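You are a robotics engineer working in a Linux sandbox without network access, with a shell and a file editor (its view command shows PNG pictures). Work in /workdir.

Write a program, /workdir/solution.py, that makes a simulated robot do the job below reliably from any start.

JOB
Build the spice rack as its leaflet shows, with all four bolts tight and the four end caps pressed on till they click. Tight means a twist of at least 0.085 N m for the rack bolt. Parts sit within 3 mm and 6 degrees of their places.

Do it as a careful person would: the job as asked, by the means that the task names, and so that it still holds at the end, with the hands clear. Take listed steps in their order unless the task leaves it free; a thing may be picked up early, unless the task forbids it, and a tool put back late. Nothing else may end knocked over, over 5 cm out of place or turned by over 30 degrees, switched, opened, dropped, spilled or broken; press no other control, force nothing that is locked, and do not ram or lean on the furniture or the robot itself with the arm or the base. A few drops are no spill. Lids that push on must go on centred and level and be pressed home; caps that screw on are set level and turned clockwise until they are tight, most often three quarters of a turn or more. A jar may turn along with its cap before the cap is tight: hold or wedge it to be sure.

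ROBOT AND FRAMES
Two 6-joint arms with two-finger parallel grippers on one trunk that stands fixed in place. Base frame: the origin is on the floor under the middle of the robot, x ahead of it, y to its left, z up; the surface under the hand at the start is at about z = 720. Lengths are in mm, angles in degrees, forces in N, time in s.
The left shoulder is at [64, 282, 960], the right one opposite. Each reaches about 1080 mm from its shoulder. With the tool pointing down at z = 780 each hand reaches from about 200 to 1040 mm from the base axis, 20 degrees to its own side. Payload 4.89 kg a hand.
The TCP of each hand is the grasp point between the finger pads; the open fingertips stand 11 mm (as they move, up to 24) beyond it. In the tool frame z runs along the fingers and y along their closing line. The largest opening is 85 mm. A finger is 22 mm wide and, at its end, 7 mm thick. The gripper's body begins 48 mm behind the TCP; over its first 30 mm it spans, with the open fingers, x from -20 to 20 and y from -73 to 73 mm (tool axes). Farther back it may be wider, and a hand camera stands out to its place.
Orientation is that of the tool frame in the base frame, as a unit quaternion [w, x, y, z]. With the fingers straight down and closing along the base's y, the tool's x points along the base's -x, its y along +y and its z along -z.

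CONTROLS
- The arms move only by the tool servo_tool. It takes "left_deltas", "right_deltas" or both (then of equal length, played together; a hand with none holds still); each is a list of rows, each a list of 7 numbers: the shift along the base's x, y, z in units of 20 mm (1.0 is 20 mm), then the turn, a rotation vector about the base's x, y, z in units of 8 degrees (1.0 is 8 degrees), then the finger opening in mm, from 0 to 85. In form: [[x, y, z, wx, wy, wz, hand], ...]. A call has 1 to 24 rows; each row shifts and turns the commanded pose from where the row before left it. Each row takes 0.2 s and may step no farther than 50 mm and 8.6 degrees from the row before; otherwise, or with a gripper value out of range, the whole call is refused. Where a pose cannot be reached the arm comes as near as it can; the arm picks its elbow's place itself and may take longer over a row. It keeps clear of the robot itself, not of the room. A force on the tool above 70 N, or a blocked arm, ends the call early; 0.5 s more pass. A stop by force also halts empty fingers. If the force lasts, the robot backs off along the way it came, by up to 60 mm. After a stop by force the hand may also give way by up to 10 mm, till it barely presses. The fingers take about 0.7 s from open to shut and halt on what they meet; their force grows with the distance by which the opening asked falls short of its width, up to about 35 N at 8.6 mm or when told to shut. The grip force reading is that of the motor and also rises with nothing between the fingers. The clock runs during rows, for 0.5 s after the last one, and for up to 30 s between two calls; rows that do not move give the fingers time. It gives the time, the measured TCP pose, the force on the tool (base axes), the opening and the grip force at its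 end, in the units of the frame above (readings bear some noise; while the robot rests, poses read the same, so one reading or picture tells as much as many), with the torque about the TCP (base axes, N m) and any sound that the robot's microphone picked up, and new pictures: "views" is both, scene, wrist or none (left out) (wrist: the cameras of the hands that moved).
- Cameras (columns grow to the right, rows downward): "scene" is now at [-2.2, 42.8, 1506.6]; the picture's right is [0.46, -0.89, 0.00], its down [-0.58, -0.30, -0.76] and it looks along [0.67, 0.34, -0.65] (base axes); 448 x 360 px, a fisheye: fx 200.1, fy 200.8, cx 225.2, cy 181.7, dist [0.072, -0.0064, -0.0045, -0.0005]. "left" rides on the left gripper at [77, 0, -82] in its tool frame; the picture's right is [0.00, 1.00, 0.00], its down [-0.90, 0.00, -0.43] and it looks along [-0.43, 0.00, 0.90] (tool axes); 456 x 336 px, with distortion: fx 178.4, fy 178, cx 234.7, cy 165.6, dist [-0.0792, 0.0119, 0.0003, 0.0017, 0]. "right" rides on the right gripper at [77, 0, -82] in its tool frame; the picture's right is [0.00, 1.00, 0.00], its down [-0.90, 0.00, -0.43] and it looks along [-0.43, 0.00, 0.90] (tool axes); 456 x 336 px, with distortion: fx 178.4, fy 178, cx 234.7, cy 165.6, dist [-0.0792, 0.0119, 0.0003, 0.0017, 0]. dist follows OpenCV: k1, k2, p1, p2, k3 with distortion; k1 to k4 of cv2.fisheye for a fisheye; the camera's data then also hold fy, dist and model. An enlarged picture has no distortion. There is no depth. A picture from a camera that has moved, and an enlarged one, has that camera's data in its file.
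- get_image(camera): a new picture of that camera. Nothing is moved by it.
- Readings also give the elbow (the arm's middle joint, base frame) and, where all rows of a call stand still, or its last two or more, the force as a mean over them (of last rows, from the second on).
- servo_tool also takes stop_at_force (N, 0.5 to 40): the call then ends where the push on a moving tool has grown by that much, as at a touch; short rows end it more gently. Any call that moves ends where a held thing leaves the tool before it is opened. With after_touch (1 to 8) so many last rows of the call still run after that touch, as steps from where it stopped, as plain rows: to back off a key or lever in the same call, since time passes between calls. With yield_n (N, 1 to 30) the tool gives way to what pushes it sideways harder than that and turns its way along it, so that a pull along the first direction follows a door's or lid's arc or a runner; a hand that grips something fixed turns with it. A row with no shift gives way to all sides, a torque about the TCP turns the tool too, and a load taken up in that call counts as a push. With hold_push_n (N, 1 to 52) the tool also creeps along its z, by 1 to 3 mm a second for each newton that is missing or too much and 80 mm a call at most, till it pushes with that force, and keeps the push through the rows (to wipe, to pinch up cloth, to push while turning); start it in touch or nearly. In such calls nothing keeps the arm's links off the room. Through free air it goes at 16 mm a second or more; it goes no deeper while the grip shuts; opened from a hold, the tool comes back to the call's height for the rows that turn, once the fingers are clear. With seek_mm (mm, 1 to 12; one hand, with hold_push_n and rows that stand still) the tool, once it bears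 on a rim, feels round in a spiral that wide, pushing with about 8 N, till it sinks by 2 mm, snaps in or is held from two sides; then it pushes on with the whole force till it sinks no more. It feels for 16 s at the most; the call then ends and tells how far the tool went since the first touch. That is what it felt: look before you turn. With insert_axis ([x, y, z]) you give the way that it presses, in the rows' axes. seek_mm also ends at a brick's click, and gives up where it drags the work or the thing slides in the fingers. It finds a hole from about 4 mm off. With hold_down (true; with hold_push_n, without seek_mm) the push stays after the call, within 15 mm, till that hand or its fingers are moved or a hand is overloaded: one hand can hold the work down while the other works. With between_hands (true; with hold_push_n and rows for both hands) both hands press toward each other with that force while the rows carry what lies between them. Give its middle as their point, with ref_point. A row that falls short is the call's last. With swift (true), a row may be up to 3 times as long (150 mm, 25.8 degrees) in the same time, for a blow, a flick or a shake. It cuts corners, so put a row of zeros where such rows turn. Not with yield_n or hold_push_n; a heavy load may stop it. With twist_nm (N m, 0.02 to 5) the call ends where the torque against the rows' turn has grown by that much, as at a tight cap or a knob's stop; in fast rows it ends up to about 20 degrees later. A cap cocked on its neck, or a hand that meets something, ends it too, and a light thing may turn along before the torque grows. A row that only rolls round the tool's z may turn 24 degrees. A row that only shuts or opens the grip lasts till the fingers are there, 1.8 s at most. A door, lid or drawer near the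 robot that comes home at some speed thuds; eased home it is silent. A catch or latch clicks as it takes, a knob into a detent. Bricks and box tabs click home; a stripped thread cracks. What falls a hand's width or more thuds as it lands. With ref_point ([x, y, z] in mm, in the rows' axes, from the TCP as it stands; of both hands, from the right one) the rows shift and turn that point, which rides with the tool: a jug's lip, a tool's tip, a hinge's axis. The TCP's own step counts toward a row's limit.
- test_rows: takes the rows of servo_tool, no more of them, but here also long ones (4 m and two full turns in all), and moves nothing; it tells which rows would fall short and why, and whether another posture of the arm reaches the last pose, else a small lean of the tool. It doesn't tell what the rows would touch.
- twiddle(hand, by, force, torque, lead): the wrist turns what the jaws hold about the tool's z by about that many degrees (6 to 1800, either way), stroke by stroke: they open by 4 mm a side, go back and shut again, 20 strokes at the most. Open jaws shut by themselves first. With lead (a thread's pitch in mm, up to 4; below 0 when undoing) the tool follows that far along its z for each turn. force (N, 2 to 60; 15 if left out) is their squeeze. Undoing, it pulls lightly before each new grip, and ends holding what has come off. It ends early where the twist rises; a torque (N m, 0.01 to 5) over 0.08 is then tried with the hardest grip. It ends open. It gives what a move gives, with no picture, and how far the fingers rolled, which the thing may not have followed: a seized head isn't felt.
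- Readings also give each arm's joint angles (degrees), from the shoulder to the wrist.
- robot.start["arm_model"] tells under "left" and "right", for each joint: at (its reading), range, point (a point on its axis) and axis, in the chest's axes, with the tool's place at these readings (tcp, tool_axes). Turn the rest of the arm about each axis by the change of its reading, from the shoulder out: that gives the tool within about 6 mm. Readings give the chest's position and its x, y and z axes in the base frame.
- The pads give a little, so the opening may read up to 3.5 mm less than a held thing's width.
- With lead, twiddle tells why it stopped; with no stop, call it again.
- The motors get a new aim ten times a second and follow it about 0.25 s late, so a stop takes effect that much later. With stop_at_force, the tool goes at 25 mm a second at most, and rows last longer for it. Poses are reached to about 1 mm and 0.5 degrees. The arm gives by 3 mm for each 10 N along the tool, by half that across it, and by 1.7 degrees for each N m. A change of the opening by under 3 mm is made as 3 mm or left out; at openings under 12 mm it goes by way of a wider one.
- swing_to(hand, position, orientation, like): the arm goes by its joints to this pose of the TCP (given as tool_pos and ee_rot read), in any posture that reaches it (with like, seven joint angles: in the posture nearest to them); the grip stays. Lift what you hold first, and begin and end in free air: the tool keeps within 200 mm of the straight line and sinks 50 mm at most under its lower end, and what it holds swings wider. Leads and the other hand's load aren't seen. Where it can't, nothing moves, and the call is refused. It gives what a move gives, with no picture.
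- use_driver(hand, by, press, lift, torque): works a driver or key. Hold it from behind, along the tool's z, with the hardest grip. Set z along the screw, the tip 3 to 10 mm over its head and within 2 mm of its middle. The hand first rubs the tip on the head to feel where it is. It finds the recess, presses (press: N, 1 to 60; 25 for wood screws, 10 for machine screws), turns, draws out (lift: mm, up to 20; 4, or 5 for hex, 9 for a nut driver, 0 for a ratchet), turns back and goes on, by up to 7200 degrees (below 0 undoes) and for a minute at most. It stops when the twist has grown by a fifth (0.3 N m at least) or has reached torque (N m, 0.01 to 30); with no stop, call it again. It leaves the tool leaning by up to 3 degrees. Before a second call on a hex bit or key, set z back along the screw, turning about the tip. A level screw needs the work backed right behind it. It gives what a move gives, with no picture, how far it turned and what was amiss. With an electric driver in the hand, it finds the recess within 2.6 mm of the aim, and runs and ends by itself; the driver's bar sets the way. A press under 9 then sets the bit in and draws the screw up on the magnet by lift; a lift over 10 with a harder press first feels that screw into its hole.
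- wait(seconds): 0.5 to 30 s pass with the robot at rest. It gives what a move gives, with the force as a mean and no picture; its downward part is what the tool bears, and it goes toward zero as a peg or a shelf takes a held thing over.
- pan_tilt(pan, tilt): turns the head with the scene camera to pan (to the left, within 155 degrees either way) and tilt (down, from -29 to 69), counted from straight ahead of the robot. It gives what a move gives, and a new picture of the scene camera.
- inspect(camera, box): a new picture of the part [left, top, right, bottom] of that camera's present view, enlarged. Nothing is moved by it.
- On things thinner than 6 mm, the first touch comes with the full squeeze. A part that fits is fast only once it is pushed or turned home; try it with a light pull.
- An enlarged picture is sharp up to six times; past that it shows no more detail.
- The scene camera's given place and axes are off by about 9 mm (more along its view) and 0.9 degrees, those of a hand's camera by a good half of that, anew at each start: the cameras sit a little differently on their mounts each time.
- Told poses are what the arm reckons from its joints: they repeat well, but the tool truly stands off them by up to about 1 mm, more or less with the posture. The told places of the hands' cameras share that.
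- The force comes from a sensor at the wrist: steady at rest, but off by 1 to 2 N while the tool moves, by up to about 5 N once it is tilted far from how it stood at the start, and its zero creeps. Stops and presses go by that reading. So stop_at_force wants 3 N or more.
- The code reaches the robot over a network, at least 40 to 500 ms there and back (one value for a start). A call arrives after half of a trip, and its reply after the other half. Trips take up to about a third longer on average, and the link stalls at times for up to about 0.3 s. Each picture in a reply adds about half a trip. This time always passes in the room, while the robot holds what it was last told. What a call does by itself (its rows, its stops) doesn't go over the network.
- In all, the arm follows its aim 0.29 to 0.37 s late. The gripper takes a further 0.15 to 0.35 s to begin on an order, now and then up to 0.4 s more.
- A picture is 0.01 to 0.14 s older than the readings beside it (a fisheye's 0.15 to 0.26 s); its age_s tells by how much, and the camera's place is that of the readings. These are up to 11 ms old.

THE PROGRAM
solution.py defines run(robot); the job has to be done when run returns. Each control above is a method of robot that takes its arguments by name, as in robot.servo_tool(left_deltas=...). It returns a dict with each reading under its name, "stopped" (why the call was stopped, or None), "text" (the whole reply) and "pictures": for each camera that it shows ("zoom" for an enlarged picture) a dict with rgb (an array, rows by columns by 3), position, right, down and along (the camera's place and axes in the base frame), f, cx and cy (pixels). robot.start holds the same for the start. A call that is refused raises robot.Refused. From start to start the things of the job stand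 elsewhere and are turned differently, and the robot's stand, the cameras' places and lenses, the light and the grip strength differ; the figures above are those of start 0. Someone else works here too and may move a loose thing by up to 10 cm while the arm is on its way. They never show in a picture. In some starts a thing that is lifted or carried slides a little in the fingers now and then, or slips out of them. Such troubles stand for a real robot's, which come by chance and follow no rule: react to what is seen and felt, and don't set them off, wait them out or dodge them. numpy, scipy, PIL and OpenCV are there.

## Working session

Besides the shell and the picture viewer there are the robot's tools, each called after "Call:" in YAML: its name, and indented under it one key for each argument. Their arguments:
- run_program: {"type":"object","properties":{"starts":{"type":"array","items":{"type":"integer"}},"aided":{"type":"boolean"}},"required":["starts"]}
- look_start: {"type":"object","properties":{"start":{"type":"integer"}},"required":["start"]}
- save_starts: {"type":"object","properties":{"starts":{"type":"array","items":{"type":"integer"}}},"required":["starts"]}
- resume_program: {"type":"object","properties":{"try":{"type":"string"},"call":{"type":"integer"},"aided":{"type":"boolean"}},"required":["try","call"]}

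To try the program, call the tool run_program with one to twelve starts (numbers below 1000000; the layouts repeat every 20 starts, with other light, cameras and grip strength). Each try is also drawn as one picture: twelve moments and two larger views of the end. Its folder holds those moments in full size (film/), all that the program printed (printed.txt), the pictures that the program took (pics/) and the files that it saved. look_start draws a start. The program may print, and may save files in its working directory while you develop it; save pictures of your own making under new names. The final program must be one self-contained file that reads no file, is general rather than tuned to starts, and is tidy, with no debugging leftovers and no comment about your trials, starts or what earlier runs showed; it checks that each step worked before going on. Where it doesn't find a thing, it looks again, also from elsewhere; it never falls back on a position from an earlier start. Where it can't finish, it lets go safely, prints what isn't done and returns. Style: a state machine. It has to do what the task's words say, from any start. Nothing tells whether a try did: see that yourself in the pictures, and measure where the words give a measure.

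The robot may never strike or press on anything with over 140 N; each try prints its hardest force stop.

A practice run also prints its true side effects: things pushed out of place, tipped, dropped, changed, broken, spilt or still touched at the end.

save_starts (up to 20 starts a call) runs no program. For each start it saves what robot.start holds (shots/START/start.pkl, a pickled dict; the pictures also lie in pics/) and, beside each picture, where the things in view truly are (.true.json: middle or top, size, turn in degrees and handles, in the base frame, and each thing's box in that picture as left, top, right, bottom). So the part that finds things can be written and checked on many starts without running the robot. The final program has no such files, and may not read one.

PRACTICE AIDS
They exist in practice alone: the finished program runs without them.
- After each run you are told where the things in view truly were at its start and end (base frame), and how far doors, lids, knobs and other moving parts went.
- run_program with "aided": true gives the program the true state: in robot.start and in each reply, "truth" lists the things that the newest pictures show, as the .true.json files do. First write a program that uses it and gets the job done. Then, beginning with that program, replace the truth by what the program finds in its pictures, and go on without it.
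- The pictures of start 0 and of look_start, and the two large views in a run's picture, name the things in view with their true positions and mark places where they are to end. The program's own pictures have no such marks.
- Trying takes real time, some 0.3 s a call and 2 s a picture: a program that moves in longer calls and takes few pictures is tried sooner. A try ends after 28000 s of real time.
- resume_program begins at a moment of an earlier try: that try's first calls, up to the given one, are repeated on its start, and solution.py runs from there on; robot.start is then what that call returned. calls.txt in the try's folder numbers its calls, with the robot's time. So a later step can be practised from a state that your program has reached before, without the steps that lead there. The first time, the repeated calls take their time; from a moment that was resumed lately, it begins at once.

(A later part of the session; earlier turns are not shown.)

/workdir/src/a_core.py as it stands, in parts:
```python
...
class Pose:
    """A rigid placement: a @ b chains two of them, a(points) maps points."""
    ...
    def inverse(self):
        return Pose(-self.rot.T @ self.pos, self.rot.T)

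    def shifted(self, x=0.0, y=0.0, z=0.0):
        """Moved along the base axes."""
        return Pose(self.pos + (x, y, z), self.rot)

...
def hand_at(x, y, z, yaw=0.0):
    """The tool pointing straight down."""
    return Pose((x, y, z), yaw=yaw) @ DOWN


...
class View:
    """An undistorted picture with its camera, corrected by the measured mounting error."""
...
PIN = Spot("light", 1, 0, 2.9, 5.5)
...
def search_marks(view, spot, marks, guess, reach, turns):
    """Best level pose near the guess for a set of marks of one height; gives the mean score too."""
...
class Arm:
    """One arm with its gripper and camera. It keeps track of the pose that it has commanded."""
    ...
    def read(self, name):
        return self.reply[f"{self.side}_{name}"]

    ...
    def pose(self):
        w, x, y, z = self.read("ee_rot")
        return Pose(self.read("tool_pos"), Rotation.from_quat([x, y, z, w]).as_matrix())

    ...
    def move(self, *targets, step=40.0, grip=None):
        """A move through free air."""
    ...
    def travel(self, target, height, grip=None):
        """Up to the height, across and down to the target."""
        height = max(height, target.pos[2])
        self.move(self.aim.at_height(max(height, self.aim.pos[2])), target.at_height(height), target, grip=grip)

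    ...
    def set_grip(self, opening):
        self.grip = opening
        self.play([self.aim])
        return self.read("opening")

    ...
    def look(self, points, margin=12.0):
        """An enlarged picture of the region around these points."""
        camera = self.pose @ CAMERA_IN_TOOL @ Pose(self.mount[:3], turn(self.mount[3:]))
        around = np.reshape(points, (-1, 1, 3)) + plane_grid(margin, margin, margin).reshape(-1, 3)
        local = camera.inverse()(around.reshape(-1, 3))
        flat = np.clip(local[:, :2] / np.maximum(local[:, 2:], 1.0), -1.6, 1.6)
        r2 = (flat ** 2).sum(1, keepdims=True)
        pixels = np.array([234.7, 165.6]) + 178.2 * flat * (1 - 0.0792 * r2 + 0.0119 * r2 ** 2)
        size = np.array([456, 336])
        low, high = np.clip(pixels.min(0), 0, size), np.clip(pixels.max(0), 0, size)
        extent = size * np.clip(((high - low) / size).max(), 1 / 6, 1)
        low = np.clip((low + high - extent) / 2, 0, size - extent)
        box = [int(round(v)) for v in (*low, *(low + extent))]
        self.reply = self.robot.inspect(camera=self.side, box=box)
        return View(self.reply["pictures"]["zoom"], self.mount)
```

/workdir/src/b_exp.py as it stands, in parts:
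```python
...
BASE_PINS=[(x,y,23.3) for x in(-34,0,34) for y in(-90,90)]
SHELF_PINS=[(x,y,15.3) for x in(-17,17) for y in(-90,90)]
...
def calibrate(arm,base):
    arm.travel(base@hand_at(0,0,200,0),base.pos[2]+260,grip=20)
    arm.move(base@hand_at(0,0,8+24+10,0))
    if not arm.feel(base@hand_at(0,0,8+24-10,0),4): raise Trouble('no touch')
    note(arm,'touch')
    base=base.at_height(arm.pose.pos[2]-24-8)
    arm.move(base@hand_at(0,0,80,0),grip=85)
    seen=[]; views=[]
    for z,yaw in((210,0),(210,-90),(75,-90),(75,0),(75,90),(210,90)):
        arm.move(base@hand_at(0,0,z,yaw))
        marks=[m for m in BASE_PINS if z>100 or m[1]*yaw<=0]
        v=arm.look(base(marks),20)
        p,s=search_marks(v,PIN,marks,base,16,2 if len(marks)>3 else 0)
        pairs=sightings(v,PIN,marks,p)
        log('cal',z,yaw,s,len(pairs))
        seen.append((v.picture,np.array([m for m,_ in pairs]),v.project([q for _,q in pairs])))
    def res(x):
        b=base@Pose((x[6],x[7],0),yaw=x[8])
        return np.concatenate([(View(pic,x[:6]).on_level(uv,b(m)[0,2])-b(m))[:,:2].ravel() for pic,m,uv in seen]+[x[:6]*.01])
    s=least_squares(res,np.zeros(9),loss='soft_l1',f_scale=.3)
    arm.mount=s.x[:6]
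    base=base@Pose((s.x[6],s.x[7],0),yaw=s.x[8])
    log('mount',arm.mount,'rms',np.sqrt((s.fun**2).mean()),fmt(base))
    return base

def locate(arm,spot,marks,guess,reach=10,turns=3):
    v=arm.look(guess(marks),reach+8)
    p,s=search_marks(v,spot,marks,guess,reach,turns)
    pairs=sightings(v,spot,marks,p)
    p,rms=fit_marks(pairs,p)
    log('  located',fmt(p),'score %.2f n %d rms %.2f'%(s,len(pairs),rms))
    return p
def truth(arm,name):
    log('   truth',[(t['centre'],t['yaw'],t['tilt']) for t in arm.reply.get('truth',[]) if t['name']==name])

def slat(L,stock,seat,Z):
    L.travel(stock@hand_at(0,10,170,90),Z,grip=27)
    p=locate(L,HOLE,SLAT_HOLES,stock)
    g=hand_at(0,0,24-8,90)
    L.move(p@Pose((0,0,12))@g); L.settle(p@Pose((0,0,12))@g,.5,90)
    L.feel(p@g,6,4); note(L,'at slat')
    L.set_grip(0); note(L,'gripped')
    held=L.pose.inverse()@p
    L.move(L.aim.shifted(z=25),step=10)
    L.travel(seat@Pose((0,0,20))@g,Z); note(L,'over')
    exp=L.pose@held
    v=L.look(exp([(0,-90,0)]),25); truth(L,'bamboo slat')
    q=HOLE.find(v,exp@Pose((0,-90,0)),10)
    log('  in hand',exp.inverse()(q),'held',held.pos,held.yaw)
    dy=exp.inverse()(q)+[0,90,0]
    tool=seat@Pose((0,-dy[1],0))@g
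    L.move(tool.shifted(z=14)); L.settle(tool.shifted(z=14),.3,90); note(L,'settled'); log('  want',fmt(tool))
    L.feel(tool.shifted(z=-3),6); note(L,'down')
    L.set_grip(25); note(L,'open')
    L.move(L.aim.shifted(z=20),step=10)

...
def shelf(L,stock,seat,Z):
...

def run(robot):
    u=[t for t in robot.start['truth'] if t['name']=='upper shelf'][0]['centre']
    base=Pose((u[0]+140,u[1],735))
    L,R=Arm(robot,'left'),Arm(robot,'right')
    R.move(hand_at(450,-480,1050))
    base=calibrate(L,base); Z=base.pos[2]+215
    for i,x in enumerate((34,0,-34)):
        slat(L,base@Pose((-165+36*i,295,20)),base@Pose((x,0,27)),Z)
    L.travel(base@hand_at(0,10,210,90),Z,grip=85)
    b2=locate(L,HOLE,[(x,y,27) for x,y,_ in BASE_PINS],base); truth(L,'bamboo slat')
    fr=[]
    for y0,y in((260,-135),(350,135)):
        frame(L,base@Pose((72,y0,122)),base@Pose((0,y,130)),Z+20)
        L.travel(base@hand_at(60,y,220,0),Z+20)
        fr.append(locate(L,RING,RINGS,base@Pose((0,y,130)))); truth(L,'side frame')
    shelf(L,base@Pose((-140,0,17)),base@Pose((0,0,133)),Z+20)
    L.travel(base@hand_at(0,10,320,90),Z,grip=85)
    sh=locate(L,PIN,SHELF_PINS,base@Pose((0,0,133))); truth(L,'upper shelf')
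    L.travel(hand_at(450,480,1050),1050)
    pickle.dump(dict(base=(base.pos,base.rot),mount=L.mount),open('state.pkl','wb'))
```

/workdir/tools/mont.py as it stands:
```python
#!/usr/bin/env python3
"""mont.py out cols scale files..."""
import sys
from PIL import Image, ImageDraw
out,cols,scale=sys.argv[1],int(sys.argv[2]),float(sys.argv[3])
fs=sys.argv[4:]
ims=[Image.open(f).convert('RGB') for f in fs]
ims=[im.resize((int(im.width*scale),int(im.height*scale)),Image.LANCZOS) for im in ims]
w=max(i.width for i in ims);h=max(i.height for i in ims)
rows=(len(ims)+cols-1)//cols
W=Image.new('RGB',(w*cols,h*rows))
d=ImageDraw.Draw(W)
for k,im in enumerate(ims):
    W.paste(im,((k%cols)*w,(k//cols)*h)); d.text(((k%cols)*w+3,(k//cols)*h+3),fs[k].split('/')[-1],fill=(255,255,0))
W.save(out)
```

```bash
cd /workdir && cat runs/009_start0/log.txt; P=runs/009_start0/pics; tools/mont.py /tmp/m.png 4 0.8 $P/*zoom.png
```

```text
touch t=11 [709.7  79.8 767.2] yaw 0.11 F [-0.1 -0.3  0.7] T [0.03, -0.03, 0.04] o 20.4 0.0 ["stopped in row 11 (left hand): the force on the tool changed by as much as was asked; the commanded pose now lies on the row's line, as far along as t"]
cal 210 0 0.40086546540260315 3
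cal 210 -90 0.39159348607063293 3
cal 75 -90 0.6612810492515564 2
cal 75 0 0.42654743790626526 3
cal 75 90 0.6294613480567932 3
cal 210 90 0.4330389201641083 3
mount [21.41  0.2  -6.48 -0.18 -8.84 17.65] rms 0.126006272104037 [710.12  80.82 735.2 ] yaw -19.11
```

View /tmp/m.png

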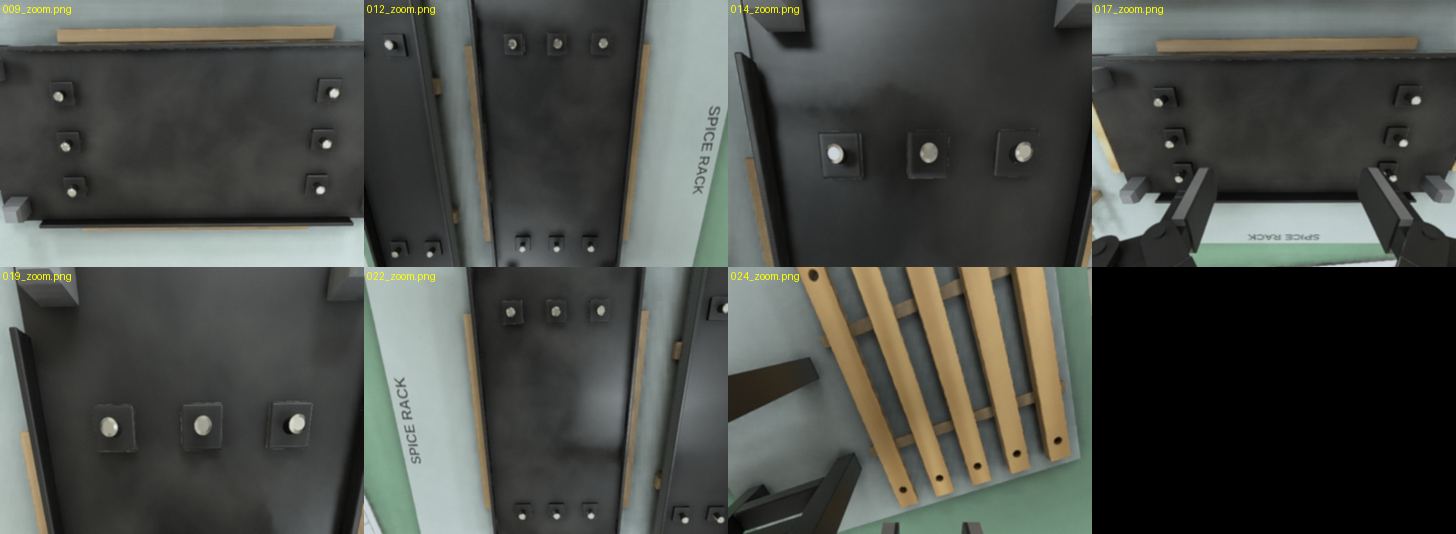

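```bash
cd /workdir/src && python3 - <<'EOF'
s=open('b_exp.py').read()
s=s.replace("p,s=search_marks(v,PIN,marks,base,16,2 if len(marks)>3 else 0)","p,s=max((search_marks(v,PIN,marks,base.shifted(z=dz),16,2 if len(marks)>3 else 0) for dz in range(-15,16,3)),key=lambda f:f[1])")
open('b_exp.py','w').write(s)
EOF
cat a_core.py b_exp.py > ../solution.py
```

```text
(no output)
```

Call:
run_program:
  starts: [0]
  aided: true

```text
start 0: the program crashed; ended at 146 s after 77 calls; force stops 0; side effects: sr frame1 is still touched; picture: runs/010_start0/film.png
truly, at the start (base frame, mm): bamboo slat middle [545.0, 375.0, 748.0], turned -90.0 degrees; bamboo slat middle [581.0, 375.0, 748.0], turned -90.0 degrees; bamboo slat middle [617.0, 375.0, 748.0], turned -90.0 degrees; bamboo slat middle [653.0, 375.0, 748.0], turned -90.0 degrees; bamboo slat middle [689.0, 375.0, 748.0], turned -90.0 degrees; side frame middle [782.0, 430.0, 815.0], turned -90.0 degrees; guard rod middle [690.0, -120.0, 754.0], turned 0.0 degrees; side frame middle [782.0, 340.0, 815.0], turned -90.0 degrees; guard rod middle [690.0, -160.0, 754.0], turned 0.0 degrees; upper shelf middle [570.0, 80.0, 755.0], turned -90.0 degrees; end cap middle [555.0, -222.0, 748.0], turned -90.0 degrees; end cap middle [603.0, -222.0, 748.0], turned -90.0 degrees; end cap middle [651.0, -222.0, 748.0], turned -90.0 degrees; end cap middle [699.0, -222.0, 748.0], turned -90.0 degrees; red hex key middle [780.0, -255.0, 787.0], turned 0.0 degrees; spice rack base middle [710.0, 80.0, 750.0], turned -90.0 degrees
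truly, at the end (base frame, mm): bamboo slat middle [745.0, 80.0, 755.0], turned -90.0 degrees; bamboo slat middle [710.0, 80.0, 755.0], turned -90.0 degrees; bamboo slat middle [675.0, 81.0, 761.0], turned -91.0 degrees; bamboo slat middle [653.0, 375.0, 748.0], turned -90.0 degrees; bamboo slat middle [689.0, 375.0, 748.0], turned -90.0 degrees; side frame middle [782.0, 430.0, 815.0], turned -90.0 degrees; guard rod middle [690.0, -120.0, 754.0], turned 0.0 degrees; side frame middle [709.0, -54.0, 858.0], turned -91.0 degrees; guard rod middle [690.0, -160.0, 754.0], turned 0.0 degrees; upper shelf middle [570.0, 80.0, 755.0], turned -90.0 degrees; end cap middle [555.0, -222.0, 748.0], turned -90.0 degrees; end cap middle [603.0, -222.0, 748.0], turned -90.0 degrees; end cap middle [651.0, -222.0, 748.0], turned -90.0 degrees; end cap middle [699.0, -222.0, 748.0], turned -90.0 degrees; spice rack base middle [710.0, 80.0, 750.0], turned -90.0 degrees; spice rack board middle [690.0, 80.0, 747.0], turned -90.0 degrees
Traceback (most recent call last):
  File "solution.py", line 443, in run
    frame(L,base@Pose((72,y0,122)),base@Pose((0,y,130)),Z+20)
    ~~~~~^^^^^^^^^^^^^^^^^^^^^^^^^^^^^^^^^^^^^^^^^^^^^^^^^^^^
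  File "solution.py", line 402, in frame
    tool=seat@Pose((-(exp.inverse()(L.pose.pos))[0]*-1,0,0))@g
                                    ^^^^^^
  File "solution.py", line 230, in pose
    w, x, y, z = self.read("ee_rot")
                 ~~~~~~~~~^^^^^^^^^^
  File "solution.py", line 226, in read
    return self.reply[f"{self.side}_{name}"]
           ~~~~~~~~~~^^^^^^^^^^^^^^^^^^^^^^^
KeyError: 'left_ee_rot'
```

```bash
cd /workdir; cut -c1-190 runs/010_start0/log.txt | sed 's/the force on the tool changed.*//'
```

```text
touch t=11 [709.7  79.8 767.2] yaw 0.11 F [-0.1 -0.3  0.7] T [0.03, -0.03, 0.04] o 20.4 0.0 ["stopped in row 11 (left hand): 
cal 210 0 0.8879991173744202 6
cal 210 -90 0.843146026134491 6
cal 75 -90 0.8908507823944092 3
cal 75 0 0.8629121780395508 6
cal 75 90 0.887096107006073 3
cal 210 90 0.8830745816230774 6
mount [-4.27 -1.77 -7.79 -0.16 -1.01  1.  ] rms 0.198959729064788 [709.88  80.85 735.2 ] yaw -0.86
  located [545.11 376.41 755.2 ] yaw -1.29 score 0.73 n 2 rms 0.17
at slat t=42 [545.1 376.9 771.1] yaw 88.54 F [0.4 0.  0.9] T [0.02, 0.06, 0.03] o 26.8 0.2 []
gripped t=44 [545.1 376.9 770.9] yaw 88.54 F [ 0.5 -0.1  1.1] T [0.08, 0.06, 0.03] o 18.0 35.0 []
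over t=50 [744.1  80.2 797.4] yaw 89.03 F [ 0.2 -0.8  0. ] T [0.12, 0.02, 0.04] o 18.0 34.7 []
   truth [([744.0, 79.0, 773.0], -91.0, 0), ([581.0, 375.0, 748.0], -90.0, 0), ([617.0, 375.0, 748.0], -90.0, 0), ([653.0, 375.0, 748.0], -90.0, 0), ([689.0, 375.0, 748.0], -90.0, 0)]
  in hand [ -1.65 -90.27   0.  ] held [ 0.54 -0.07 15.7 ] 89.82779009655333
settled t=52 [743.7  80.8 791.6] yaw 89.03 F [-0.5 -0.2  0.2] T [0.03, -0.08, 0.03] o 18.0 34.6 []
  want [743.88  80.61 778.2 ] yaw 89.14
down t=54 [743.7  80.5 790.8] yaw 89.11 F [-0.2 -0.1  1.2] T [0.01, 0.01, 0.05] o 18.0 34.6 ["stopped in row 5 (left hand): 
open t=56 [743.7  80.5 790.8] yaw 89.11 F [-0.1 -0.4  0.6] T [0.07, -0.02, 0.04] o 24.8 0.0 []
  located [580.84 376.3  755.2 ] yaw -1.13 score 0.71 n 1 rms 0.00
at slat t=72 [581.  375.9 771.5] yaw 88.87 F [ 0.  -0.1  0.8] T [0.0, 0.01, 0.03] o 28.1 0.0 []
gripped t=74 [580.9 376.  771.6] yaw 88.87 F [-0.1  0.   0.9] T [-0.06, -0.01, 0.03] o 18.0 34.3 []
over t=80 [709.5  81.4 798.5] yaw 88.87 F [ 0.4 -0.1  0.2] T [0.01, 0.05, 0.04] o 18.0 35.0 []
   truth [([745.0, 80.0, 755.0], -90.0, 0), ([710.0, 81.0, 775.0], -91.0, 0), ([617.0, 375.0, 748.0], -90.0, 0), ([653.0, 375.0, 748.0], -90.0, 0), ([689.0, 375.0, 748.0], -90.0, 0)]
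  in hand [ -1.19 -90.43   0.  ] held [-0.34  0.07 16.4 ] 89.99657126228836
settled t=92 [709.8  81.2 792.6] yaw 89.03 F [ 0.4 -0.1  0.3] T [0.0, 0.05, 0.04] o 18.0 34.6 []
  want [709.89  81.28 778.2 ] yaw 89.14
down t=94 [709.4  80.9 789.2] yaw 89.03 F [-0.1  0.1  1.5] T [-0.05, -0.01, 0.07] o 18.0 35.0 ["stopped in row 6 (left hand): 
open t=96 [710.5  81.6 789.2] yaw 89.03 F [-0.2 -0.2  0.7] T [0.04, -0.06, 0.05] o 24.8 0.2 []
  located [616.4  375.61 755.2 ] yaw -0.67 score 0.72 n 2 rms 0.37
at slat t=107 [616.7 375.7 771.2] yaw 89.03 F [-0.1 -0.7  0.6] T [0.09, -0.01, 0.03] o 28.1 0.0 []
gripped t=109 [616.7 375.6 771.4] yaw 89.03 F [ 0.1 -0.7  0.4] T [0.09, 0.02, 0.03] o 18.0 34.3 []
over t=115 [676.1  81.9 797.9] yaw 89.03 F [-0.2 -0.2  0.8] T [0.04, -0.02, 0.03] o 18.0 35.3 []
   truth [([745.0, 80.0, 755.0], -90.0, 0), ([709.0, 80.0, 755.0], -90.0, 0), ([676.0, 81.0, 775.0], -91.0, 0), ([653.0, 375.0, 748.0], -90.0, 0), ([689.0, 375.0, 748.0], -90.0, 0)]
  in hand [ -1.35 -90.09   0.  ] held [ 0.06  0.32 16.2 ] 89.69999156541911
settled t=120 [675.6  81.4 792.5] yaw 89.03 F [-0.2 -0.7  0.4] T [0.1, -0.02, 0.03] o 18.0 34.9 []
  want [675.89  81.45 778.2 ] yaw 89.14
down t=122 [675.7  81.3 788.9] yaw 89.03 F [-0.1  0.1  1.2] T [-0.06, 0.02, 0.05] o 18.0 34.9 ["stopped in row 6 (left hand): 
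open t=124 [675.7  81.3 788.9] yaw 89.03 F [0.3 0.3 0.6] T [-0.04, 0.04, 0.03] o 24.8 0.0 []
  located [709.75  80.7  735.2 ] yaw -0.92 score 0.73 n 5 rms 0.30
   truth [([745.0, 80.0, 755.0], -90.0, 0), ([710.0, 80.0, 755.0], -90.0, 0), ([675.0, 81.0, 761.0], -91.0, 3), ([653.0, 375.0, 748.0], -90.0, 0), ([689.0, 375.0, 748.0], -90.0, 0)]
  located [781.64 341.67 857.2 ] yaw -0.86 score 0.81 n 2 rms 0.03
at frame t=137 [781.6 341.8 864.2] yaw -1.03 F [-0.1 -0.1  0.5] T [0.01, 0.0, 0.03] o 40.4 0.1 []
gripped t=139 [781.4 341.7 864.3] yaw -0.92 F [-0.3 -0.3  0.3] T [-0.06, -0.15, 0.14] o 19.2 35.4 []
over t=146 [708.2 -54.3 907.1] yaw -1.03 F [ 0.2 -0.8 -1.7] T [0.12, 0.01, 0.01] o 19.2 34.6 []
   truth [([782.0, 430.0, 815.0], -90.0, 0), ([709.0, -54.0, 858.0], -91.0, 0)]
  in hand [18.42  0.52  0.  ] held [-0.2  -0.02  7.1 ] -0.06104218378684827
```

```bash
cd /workdir/src && python3 - <<'EOF'
s=open('a_core.py').read()
s=s.replace('''        self.reply = self.robot.inspect(camera=self.side, box=box)
        return View(self.reply["pictures"]["zoom"], self.mount)''','''        self.shot = self.robot.inspect(camera=self.side, box=box)
        return View(self.shot["pictures"]["zoom"], self.mount)''')
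open('a_core.py','w').write(s)
s=open('b_exp.py').read()
s=s.replace("arm.reply.get('truth',[])","arm.shot.get('truth',[])")
s=s.replace('''    for z,yaw in((210,0),(210,-90),(75,-90),(75,0),(75,90),(210,90)):
        arm.move(base@hand_at(0,0,z,yaw))
        marks=[m for m in BASE_PINS if z>100 or m[1]*yaw<=0]''','''    for x,y,z,yaw in((60,-90,75,0),(60,90,75,0),(0,0,210,0),(0,0,210,-90),(0,0,75,-90),(0,0,75,90),(0,0,210,90)):
        arm.move(base@hand_at(x,y,z,yaw))
        marks=[m for m in BASE_PINS if z>100 or m[1]*(y-yaw)>0]''')
s=s.replace("tool=seat@Pose((0,-dy[1],0))@g","tool=seat@Pose((0,-dy[1],0),yaw=-math.degrees((dy[0]-exp.inverse()(L.pose.pos)[0])/90))@g")
s=s.replace("tool=seat@Pose((-(exp.inverse()(L.pose.pos))[0]*-1,0,0))@g","tool=seat@Pose((exp.inverse()(L.pose.pos)[0],0,0))@g")
s=s.replace("    for i,x in enumerate((34,0,-34)):","    for i,x in enumerate((34,0,-34)):")
open('b_exp.py','w').write(s)
EOF
cat a_core.py b_exp.py > ../solution.py
```

```text
(no output)
```

Call:
run_program:
  starts: [0]
  aided: true

```text
start 0: the program crashed; ended at 225 s after 114 calls; force stops 0; side effects: none; picture: runs/011_start0/film.png
truly, at the start (base frame, mm): bamboo slat middle [545.0, 375.0, 748.0], turned -90.0 degrees; bamboo slat middle [581.0, 375.0, 748.0], turned -90.0 degrees; bamboo slat middle [617.0, 375.0, 748.0], turned -90.0 degrees; bamboo slat middle [653.0, 375.0, 748.0], turned -90.0 degrees; bamboo slat middle [689.0, 375.0, 748.0], turned -90.0 degrees; side frame middle [782.0, 430.0, 815.0], turned -90.0 degrees; guard rod middle [690.0, -120.0, 754.0], turned 0.0 degrees; side frame middle [782.0, 340.0, 815.0], turned -90.0 degrees; guard rod middle [690.0, -160.0, 754.0], turned 0.0 degrees; upper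 shelf middle [570.0, 80.0, 755.0], turned -90.0 degrees; end cap middle [555.0, -222.0, 748.0], turned -90.0 degrees; end cap middle [603.0, -222.0, 748.0], turned -90.0 degrees; end cap middle [651.0, -222.0, 748.0], turned -90.0 degrees; end cap middle [699.0, -222.0, 748.0], turned -90.0 degrees; red hex key middle [780.0, -255.0, 787.0], turned 0.0 degrees; spice rack base middle [710.0, 80.0, 750.0], turned -90.0 degrees
truly, at the end (base frame, mm): bamboo slat middle [744.0, 80.0, 755.0], turned -90.0 degrees; bamboo slat middle [710.0, 80.0, 755.0], turned -90.0 degrees; bamboo slat middle [676.0, 80.0, 755.0], turned -90.0 degrees; bamboo slat middle [653.0, 375.0, 748.0], turned -90.0 degrees; bamboo slat middle [689.0, 375.0, 748.0], turned -90.0 degrees; side frame middle [710.0, 215.0, 823.0], turned -90.0 degrees; guard rod middle [690.0, -120.0, 754.0], turned 0.0 degrees; side frame middle [710.0, -55.0, 823.0], turned -90.0 degrees; guard rod middle [690.0, -160.0, 754.0], turned 0.0 degrees; upper shelf middle [569.0, 81.0, 755.0], turned -90.0 degrees; end cap middle [555.0, -222.0, 748.0], turned -90.0 degrees; end cap middle [603.0, -222.0, 748.0], turned -90.0 degrees; end cap middle [651.0, -222.0, 748.0], turned -90.0 degrees; end cap middle [699.0, -222.0, 748.0], turned -90.0 degrees; spice rack board middle [690.0, 80.0, 747.0], turned -90.0 degrees; spice rack base middle [710.0, 80.0, 750.0], turned -90.0 degrees
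Traceback (most recent call last):
  File "solution.py", line 446, in run
    shelf(L,base@Pose((-140,0,17)),base@Pose((0,0,133)),Z+20)
    ~~~~~^^^^^^^^^^^^^^^^^^^^^^^^^^^^^^^^^^^^^^^^^^^^^^^^^^^^
  File "solution.py", line 418, in shelf
    L.move(L.aim.shifted(z=25),step=10)
    ~~~~~~^^^^^^^^^^^^^^^^^^^^^^^^^^^^^
  File "solution.py", line 270, in move
    raise Trouble(f"a move was cut short: {stop}")
<run_path>.Trouble: a move was cut short: stopped in row 4 (left hand): the held thing left the tool; the commanded pose is now the measured one
```

```bash
cd /workdir; cut -c1-170 runs/011_start0/log.txt | sed 's/the force on the tool changed.*//' | grep -v '^cal\|^at \|^over\|^gripped'
```

```text
touch t=11 [709.7  79.8 767.2] yaw 0.11 F [-0.1 -0.3  0.7] T [0.03, -0.03, 0.04] o 20.4 0.0 ["stopped in row 11 (left hand): 
mount [-5.21 -1.03 -8.04 -0.02 -0.69  0.23] rms 0.20335095359889369 [709.83  80.91 735.2 ] yaw -0.04
  located [544.97 375.38 755.2 ] yaw -0.23 score 0.74 n 2 rms 0.34
   truth [([744.0, 81.0, 773.0], -90.0, 0), ([581.0, 375.0, 748.0], -90.0, 0), ([617.0, 375.0, 748.0], -90.0, 0), ([653.0, 375.0, 748.0], -90.0, 0), ([689.0, 375.0, 748.0
  in hand [  0.03 -89.31   0.  ] held [-0.38  0.53 15.6 ] 89.82924673050336
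settled t=68 [743.9  80.  791.7] yaw 90.16 F [ 0.1 -0.5  0.1] T [0.09, 0.02, 0.03] o 18.0 34.5 []
  want [743.83  80.2  778.2 ] yaw 90.27
down t=71 [744.   79.8 779.3] yaw 90.16 F [0.  0.2 1.1] T [-0.07, 0.08, -0.01] o 18.0 34.5 ["stopped in row 12 (left hand): 
open t=73 [744.   79.7 779.3] yaw 90.16 F [ 0.  -0.2  0.4] T [0.03, 0.02, 0.03] o 24.8 0.0 []
  located [580.38 375.77 755.2 ] yaw 0.01 score 0.70 n 1 rms 0.00
   truth [([744.0, 80.0, 755.0], -90.0, 0), ([710.0, 80.0, 775.0], -90.0, 0), ([617.0, 375.0, 748.0], -90.0, 0), ([653.0, 375.0, 748.0], -90.0, 0), ([689.0, 375.0, 748.0]
  in hand [ -0.8  -90.07   0.  ] held [-0.47 -0.24 15.9 ] 90.14858912848841
settled t=103 [709.5  80.8 792.7] yaw 90.16 F [0.2 0.2 0.2] T [-0.01, 0.04, 0.04] o 18.0 34.6 []
  want [709.83  80.98 778.2 ] yaw 90.29
down t=106 [709.8  80.5 778.1] yaw 90.16 F [-1.6  0.4  5.2] T [-0.04, -0.01, 0.01] o 18.0 34.8 []
open t=108 [709.8  80.5 778.2] yaw 90.16 F [ 0.  -0.4  0.5] T [0.06, 0.01, 0.03] o 24.8 0.0 []
  located [616.14 375.89 755.2 ] yaw 0.18 score 0.74 n 2 rms 0.11
   truth [([744.0, 80.0, 755.0], -90.0, 0), ([710.0, 80.0, 755.0], -90.0, 0), ([676.0, 80.0, 775.0], -90.0, 0), ([653.0, 375.0, 748.0], -90.0, 0), ([689.0, 375.0, 748.0],
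  in hand [ -0.31 -90.13   0.  ] held [-0.09  0.46 16.6 ] 89.97874213236267
settled t=130 [676.1  81.1 792.3] yaw 90.32 F [ 0.5 -0.3  0.1] T [0.05, 0.08, 0.04] o 18.0 34.9 []
  want [675.83  81.06 778.2 ] yaw 90.45
down t=133 [676.4  81.2 778.7] yaw 90.32 F [0.  0.1 1.4] T [-0.03, 0.02, 0.04] o 18.0 34.9 ["stopped in row 12 (left hand): 
open t=135 [676.4  81.2 778.7] yaw 90.32 F [-0.3  0.1  0.7] T [-0.04, -0.04, 0.02] o 24.8 0.0 []
  located [709.83  80.05 735.2 ] yaw 0.06 score 0.81 n 6 rms 0.28
   truth [([744.0, 80.0, 755.0], -90.0, 0), ([710.0, 80.0, 755.0], -90.0, 0), ([676.0, 80.0, 755.0], -90.0, 0), ([653.0, 375.0, 748.0], -90.0, 0), ([689.0, 375.0, 748.0],
  located [781.76 341.2  857.2 ] yaw -0.03 score 0.79 n 2 rms 0.07
   truth [([782.0, 430.0, 815.0], -90.0, 0), ([710.0, -54.0, 858.0], -90.0, 0)]
  in hand [19.08  0.13  0.  ] held [0.12 0.59 7.5 ] 0.26120983251549945
settled t=165 [710.1 -54.2 897. ] yaw -0.00 F [ 0.4  0.1 -1.9] T [0.0, 0.08, 0.03] o 18.8 34.5 []
  want [709.87 -54.09 872.2 ] yaw -0.04
down t=170 [710.7 -54.  872.9] yaw -0.00 F [-0.1 -0.5 -0.6] T [0.07, 0.0, 0.03] o 18.8 35.0 ["stopped in row 19 (left hand): 
open t=171 [710.8 -54.1 873.2] yaw -0.00 F [-0.1 -0.1  0.7] T [0.02, -0.02, 0.02] o 40.4 0.1 []
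  located [710.65 -53.79 865.2 ] yaw -0.15 score 0.77 n 2 rms 0.06
   truth [([782.0, 430.0, 815.0], -90.0, 0), ([710.0, -55.0, 823.0], -90.0, 0)]
  located [781.64 431.   857.2 ] yaw -0.03 score 0.82 n 2 rms 0.05
   truth [([710.0, 215.0, 858.0], -90.0, 0), ([710.0, -55.0, 823.0], -90.0, 0)]
  in hand [19.09  0.02  0.  ] held [-0.22  0.41  6.3 ] 0.14163006751741128
settled t=199 [709.9 215.7 896.5] yaw -0.00 F [-0.6 -0.2 -1.6] T [0.03, -0.09, 0.02] o 18.8 34.6 []
  want [709.69 215.91 872.2 ] yaw -0.04
down t=204 [709.9 215.5 871.6] yaw -0.00 F [-1.3  0.2  4.9] T [0.0, 0.05, 0.04] o 18.8 34.9 []
open t=206 [709.8 215.5 871.8] yaw -0.00 F [-0.1 -0.5  0.8] T [0.06, -0.01, 0.03] o 40.4 0.0 []
  located [710.1  215.93 865.2 ] yaw -0.04 score 0.76 n 2 rms 0.04
   truth [([710.0, 215.0, 823.0], -90.0, 0), ([710.0, -55.0, 823.0], -90.0, 0)]
  located [569.61  80.69 752.2 ] yaw -0.02 score 0.88 n 4 rms 0.18
```

```bash
cd /workdir && tail -3 runs/011_start0/log.txt | cut -c1-200; tail -8 runs/011_start0/calls.txt; P=runs/011_start0/pics; tools/mont.py /tmp/m.png 4 1.0 $(ls $P/*zoom.png | tail -13 | sed -n '1p;2p;4p;5p;6p;7p;8p;9p') runs/011_start0/film/1[01]*
```

```text
  located [569.61  80.69 752.2 ] yaw -0.02 score 0.88 n 4 rms 0.18
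at shelf t=221 [569.3  80.2 763.6] yaw 90.00 F [-0.2 -0.1  0.9] T [0.01, -0.04, 0.02] o 85.2 0.0 []
gripped t=223 [569.2  80.1 763.7] yaw 90.00 F [ 0.  -0.4  0.7] T [0.22, -0.16, -0.03] o 78.8 34.5 []
107 210.0 s inspect
108 214.2 s servo_tool
109 214.6 s inspect
110 216.8 s servo_tool
111 218.4 s servo_tool
112 220.6 s servo_tool
113 222.9 s servo_tool
114 224.7 s servo_tool
```

View /tmp/m.png

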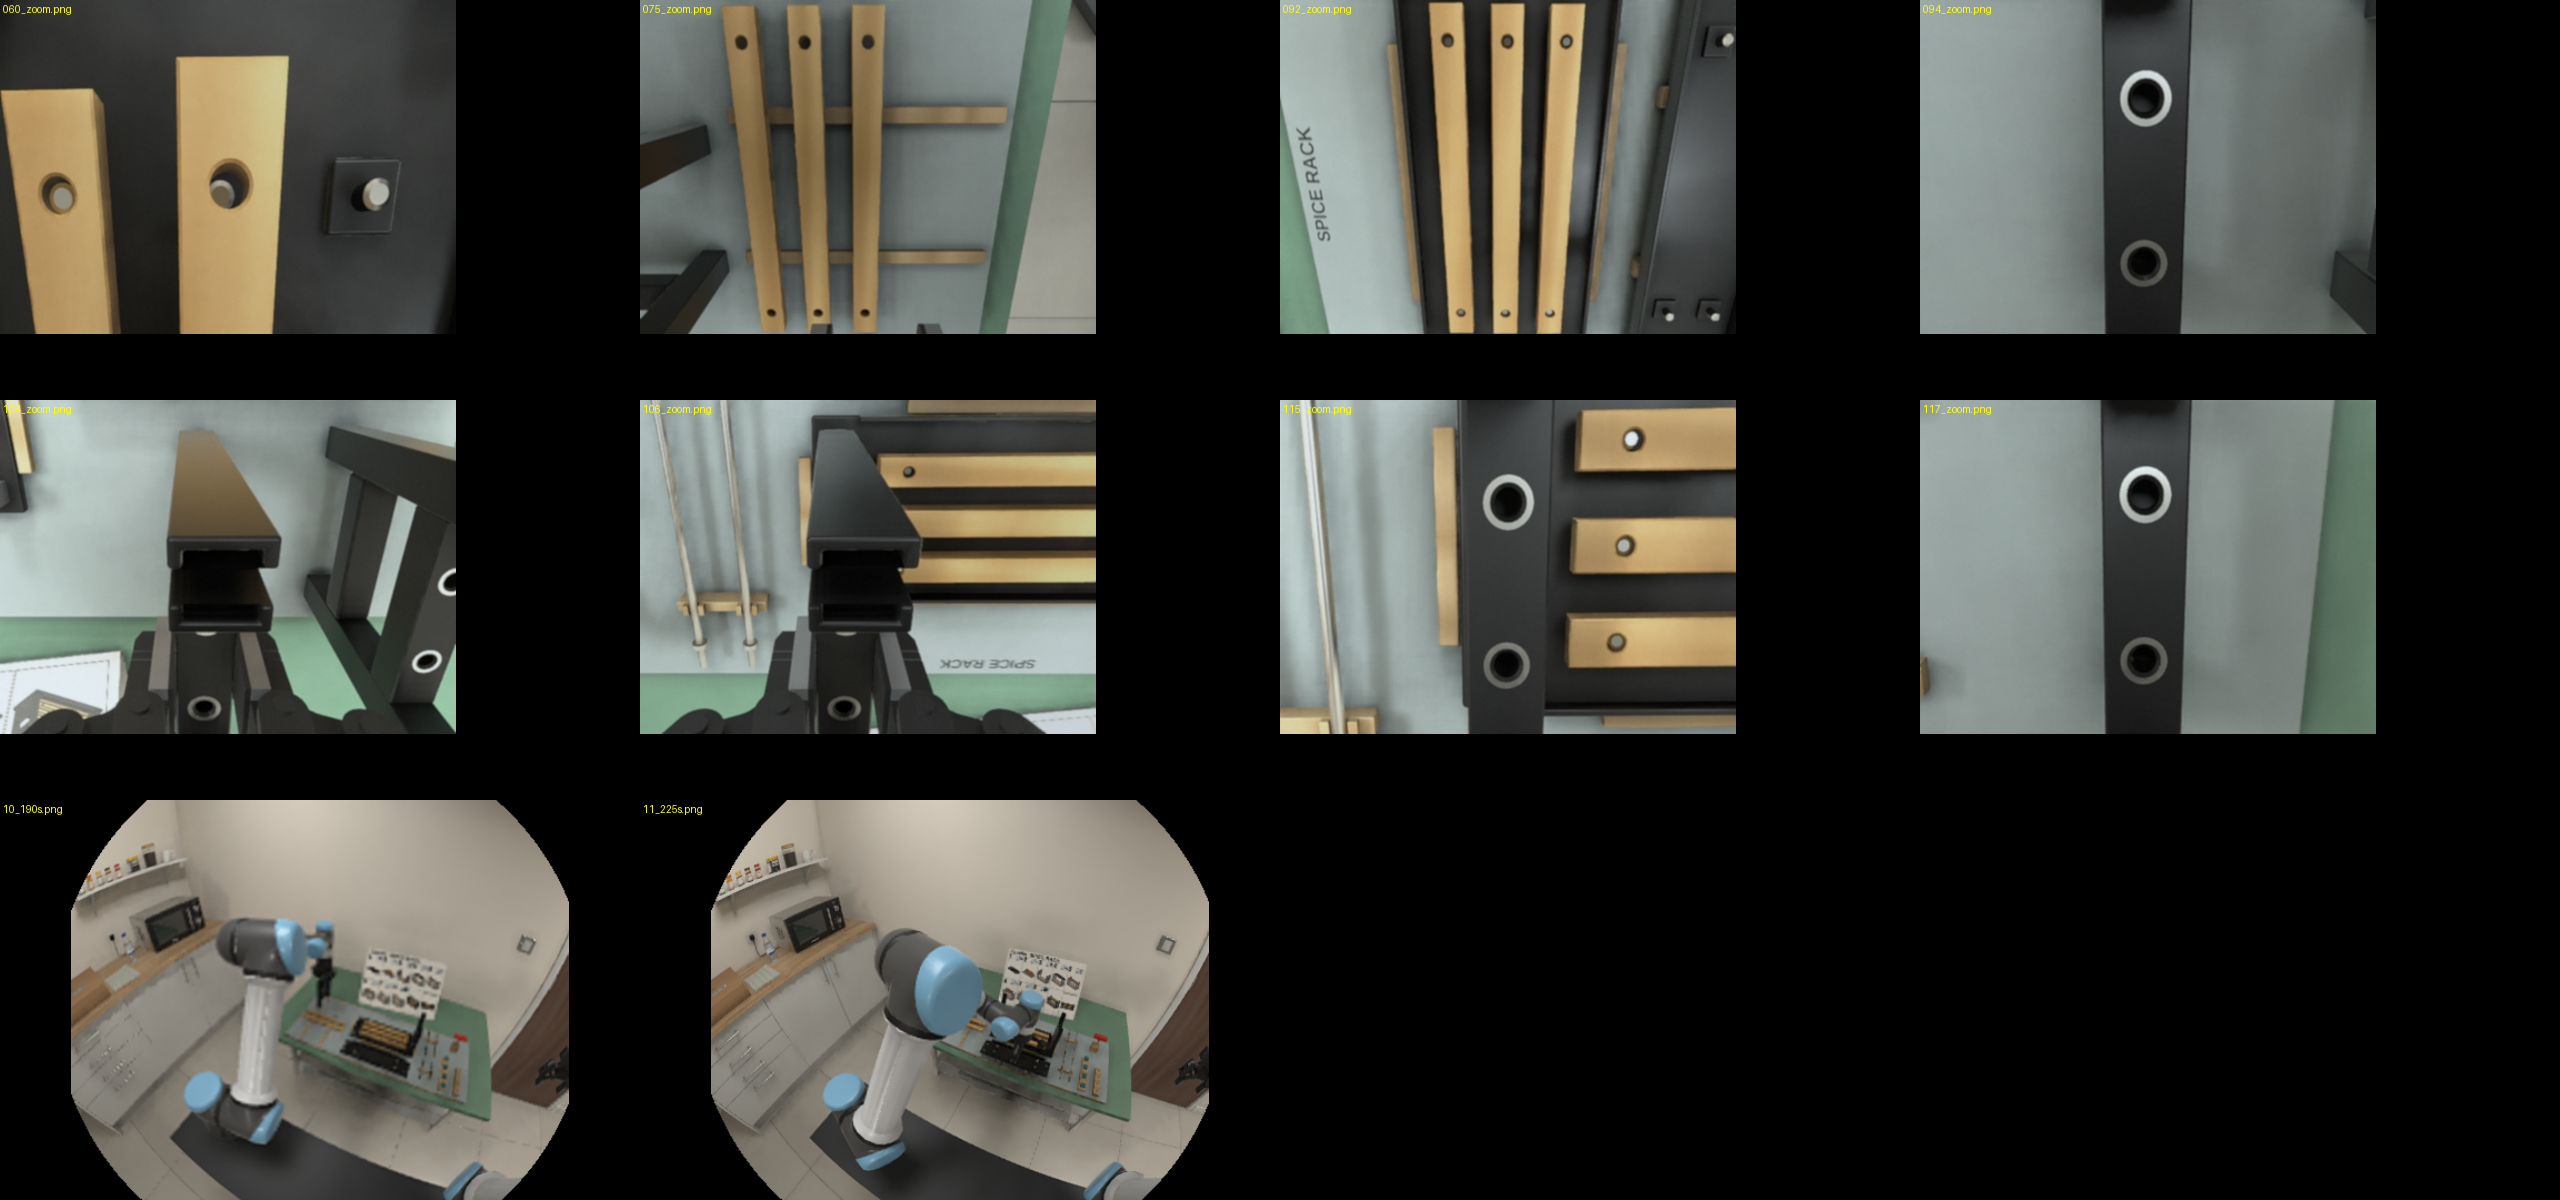

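```bash
cd /workdir/src && python3 - <<'EOF'
s=open('b_exp.py').read()
s=s[:s.index('def run(robot)')]
open('b_exp.py','w').write(s)
EOF
cat > /tmp/body.py <<'EOF'
def run(robot):
    L,R=Arm(robot,'left'),Arm(robot,'right')
    L.mount=np.array([-5.6,-2.05,-6.6,-.19,-.6,.28]); base=Pose((709.9,80.8,735.2)); Z=970
    L.set_grip(85); L.move(L.aim.shifted(z=60))
    L.travel(hand_at(450,480,1050),1050)
    data=[]
    for x,y,z,yaw in((40,-135,215,0),(40,135,215,0),(0,0,330,0),(0,0,330,-90),(0,0,330,90),(0,-135,330,90),(0,-135,330,-90),(0,-135,215,-90),(0,-135,215,0),(0,-135,215,90),(0,-70,215,90)):
        R.travel(base@hand_at(x,y,z,yaw),950)
        marks=[(a,b,130) for a in(-18,18) for b in(-135,135) if y*b>=0]
        data.append((R.look(base(marks),20).picture,marks))
    pickle.dump(data,open('cal.pkl','wb'))
    R.travel(hand_at(450,-480,1050),1050)
    shelf(L,base@Pose((-140,0,17)),base@Pose((0,0,133)),Z+20)
    L.travel(base@hand_at(0,10,320,90),Z,grip=85)
    sh=locate(L,PIN,SHELF_PINS,base@Pose((0,0,133))); truth(L,'upper shelf')
    L.travel(hand_at(450,480,1050),1050)
EOF
cat a_core.py b_exp.py /tmp/body.py > ../solution.py
```

```text
(no output)
```

Call:
resume_program:
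  try: "011_start0"
  call: 114
  aided: true

```text
start 0: the program crashed; ended at 242 s after 6 calls; force stops 0; side effects: none; picture: runs/012_start0/film.png
truly, at the start (base frame, mm): bamboo slat middle [545.0, 375.0, 748.0], turned -90.0 degrees; bamboo slat middle [581.0, 375.0, 748.0], turned -90.0 degrees; bamboo slat middle [617.0, 375.0, 748.0], turned -90.0 degrees; bamboo slat middle [653.0, 375.0, 748.0], turned -90.0 degrees; bamboo slat middle [689.0, 375.0, 748.0], turned -90.0 degrees; side frame middle [782.0, 430.0, 815.0], turned -90.0 degrees; guard rod middle [690.0, -120.0, 754.0], turned 0.0 degrees; side frame middle [782.0, 340.0, 815.0], turned -90.0 degrees; guard rod middle [690.0, -160.0, 754.0], turned 0.0 degrees; upper shelf middle [570.0, 80.0, 755.0], turned -90.0 degrees; end cap middle [555.0, -222.0, 748.0], turned -90.0 degrees; end cap middle [603.0, -222.0, 748.0], turned -90.0 degrees; end cap middle [651.0, -222.0, 748.0], turned -90.0 degrees; end cap middle [699.0, -222.0, 748.0], turned -90.0 degrees; red hex key middle [780.0, -255.0, 787.0], turned 0.0 degrees; spice rack base middle [710.0, 80.0, 750.0], turned -90.0 degrees
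truly, at the end (base frame, mm): bamboo slat middle [744.0, 80.0, 755.0], turned -90.0 degrees; bamboo slat middle [710.0, 80.0, 755.0], turned -90.0 degrees; bamboo slat middle [676.0, 80.0, 755.0], turned -90.0 degrees; bamboo slat middle [653.0, 375.0, 748.0], turned -90.0 degrees; bamboo slat middle [689.0, 375.0, 748.0], turned -90.0 degrees; side frame middle [710.0, 215.0, 823.0], turned -90.0 degrees; guard rod middle [690.0, -120.0, 754.0], turned 0.0 degrees; side frame middle [710.0, -55.0, 823.0], turned -90.0 degrees; guard rod middle [690.0, -160.0, 754.0], turned 0.0 degrees; upper shelf middle [569.0, 81.0, 755.0], turned -90.0 degrees; end cap middle [603.0, -222.0, 748.0], turned -90.0 degrees; end cap middle [651.0, -222.0, 748.0], turned -90.0 degrees; end cap middle [699.0, -222.0, 748.0], turned -90.0 degrees; spice rack base middle [710.0, 80.0, 750.0], turned -90.0 degrees; spice rack board middle [690.0, 80.0, 747.0], turned -90.0 degrees; spice rack leaflet middle [1023.0, 84.0, 853.0], turned -82.0 degrees
Traceback (most recent call last):
  File "solution.py", line 438, in run
    R.travel(base@hand_at(x,y,z,yaw),950)
    ~~~~~~~~^^^^^^^^^^^^^^^^^^^^^^^^^^^^^
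  File "solution.py", line 278, in travel
    self.move(self.aim.at_height(max(height, self.aim.pos[2])), target.at_height(height), target, grip=grip)
    ~~~~~~~~~^^^^^^^^^^^^^^^^^^^^^^^^^^^^^^^^^^^^^^^^^^^^^^^^^^^^^^^^^^^^^^^^^^^^^^^^^^^^^^^^^^^^^^^^^^^^^^^
  File "solution.py", line 273, in move
    raise Trouble(f"the {self.side} arm does not reach {np.round(targets[-1].pos)}")
<run_path>.Trouble: the right arm does not reach [750. 216. 950.]
```

```bash
cd /workdir; ls runs; cut -c1-170 runs/012*/log.txt | sed 's/the force on the tool changed.*//'
```

```text
003_start0
004_start0
005_start0
006_start0
007_start0
007_start7
008_start0
009_start0
010_start0
011_start0
012_start0
```

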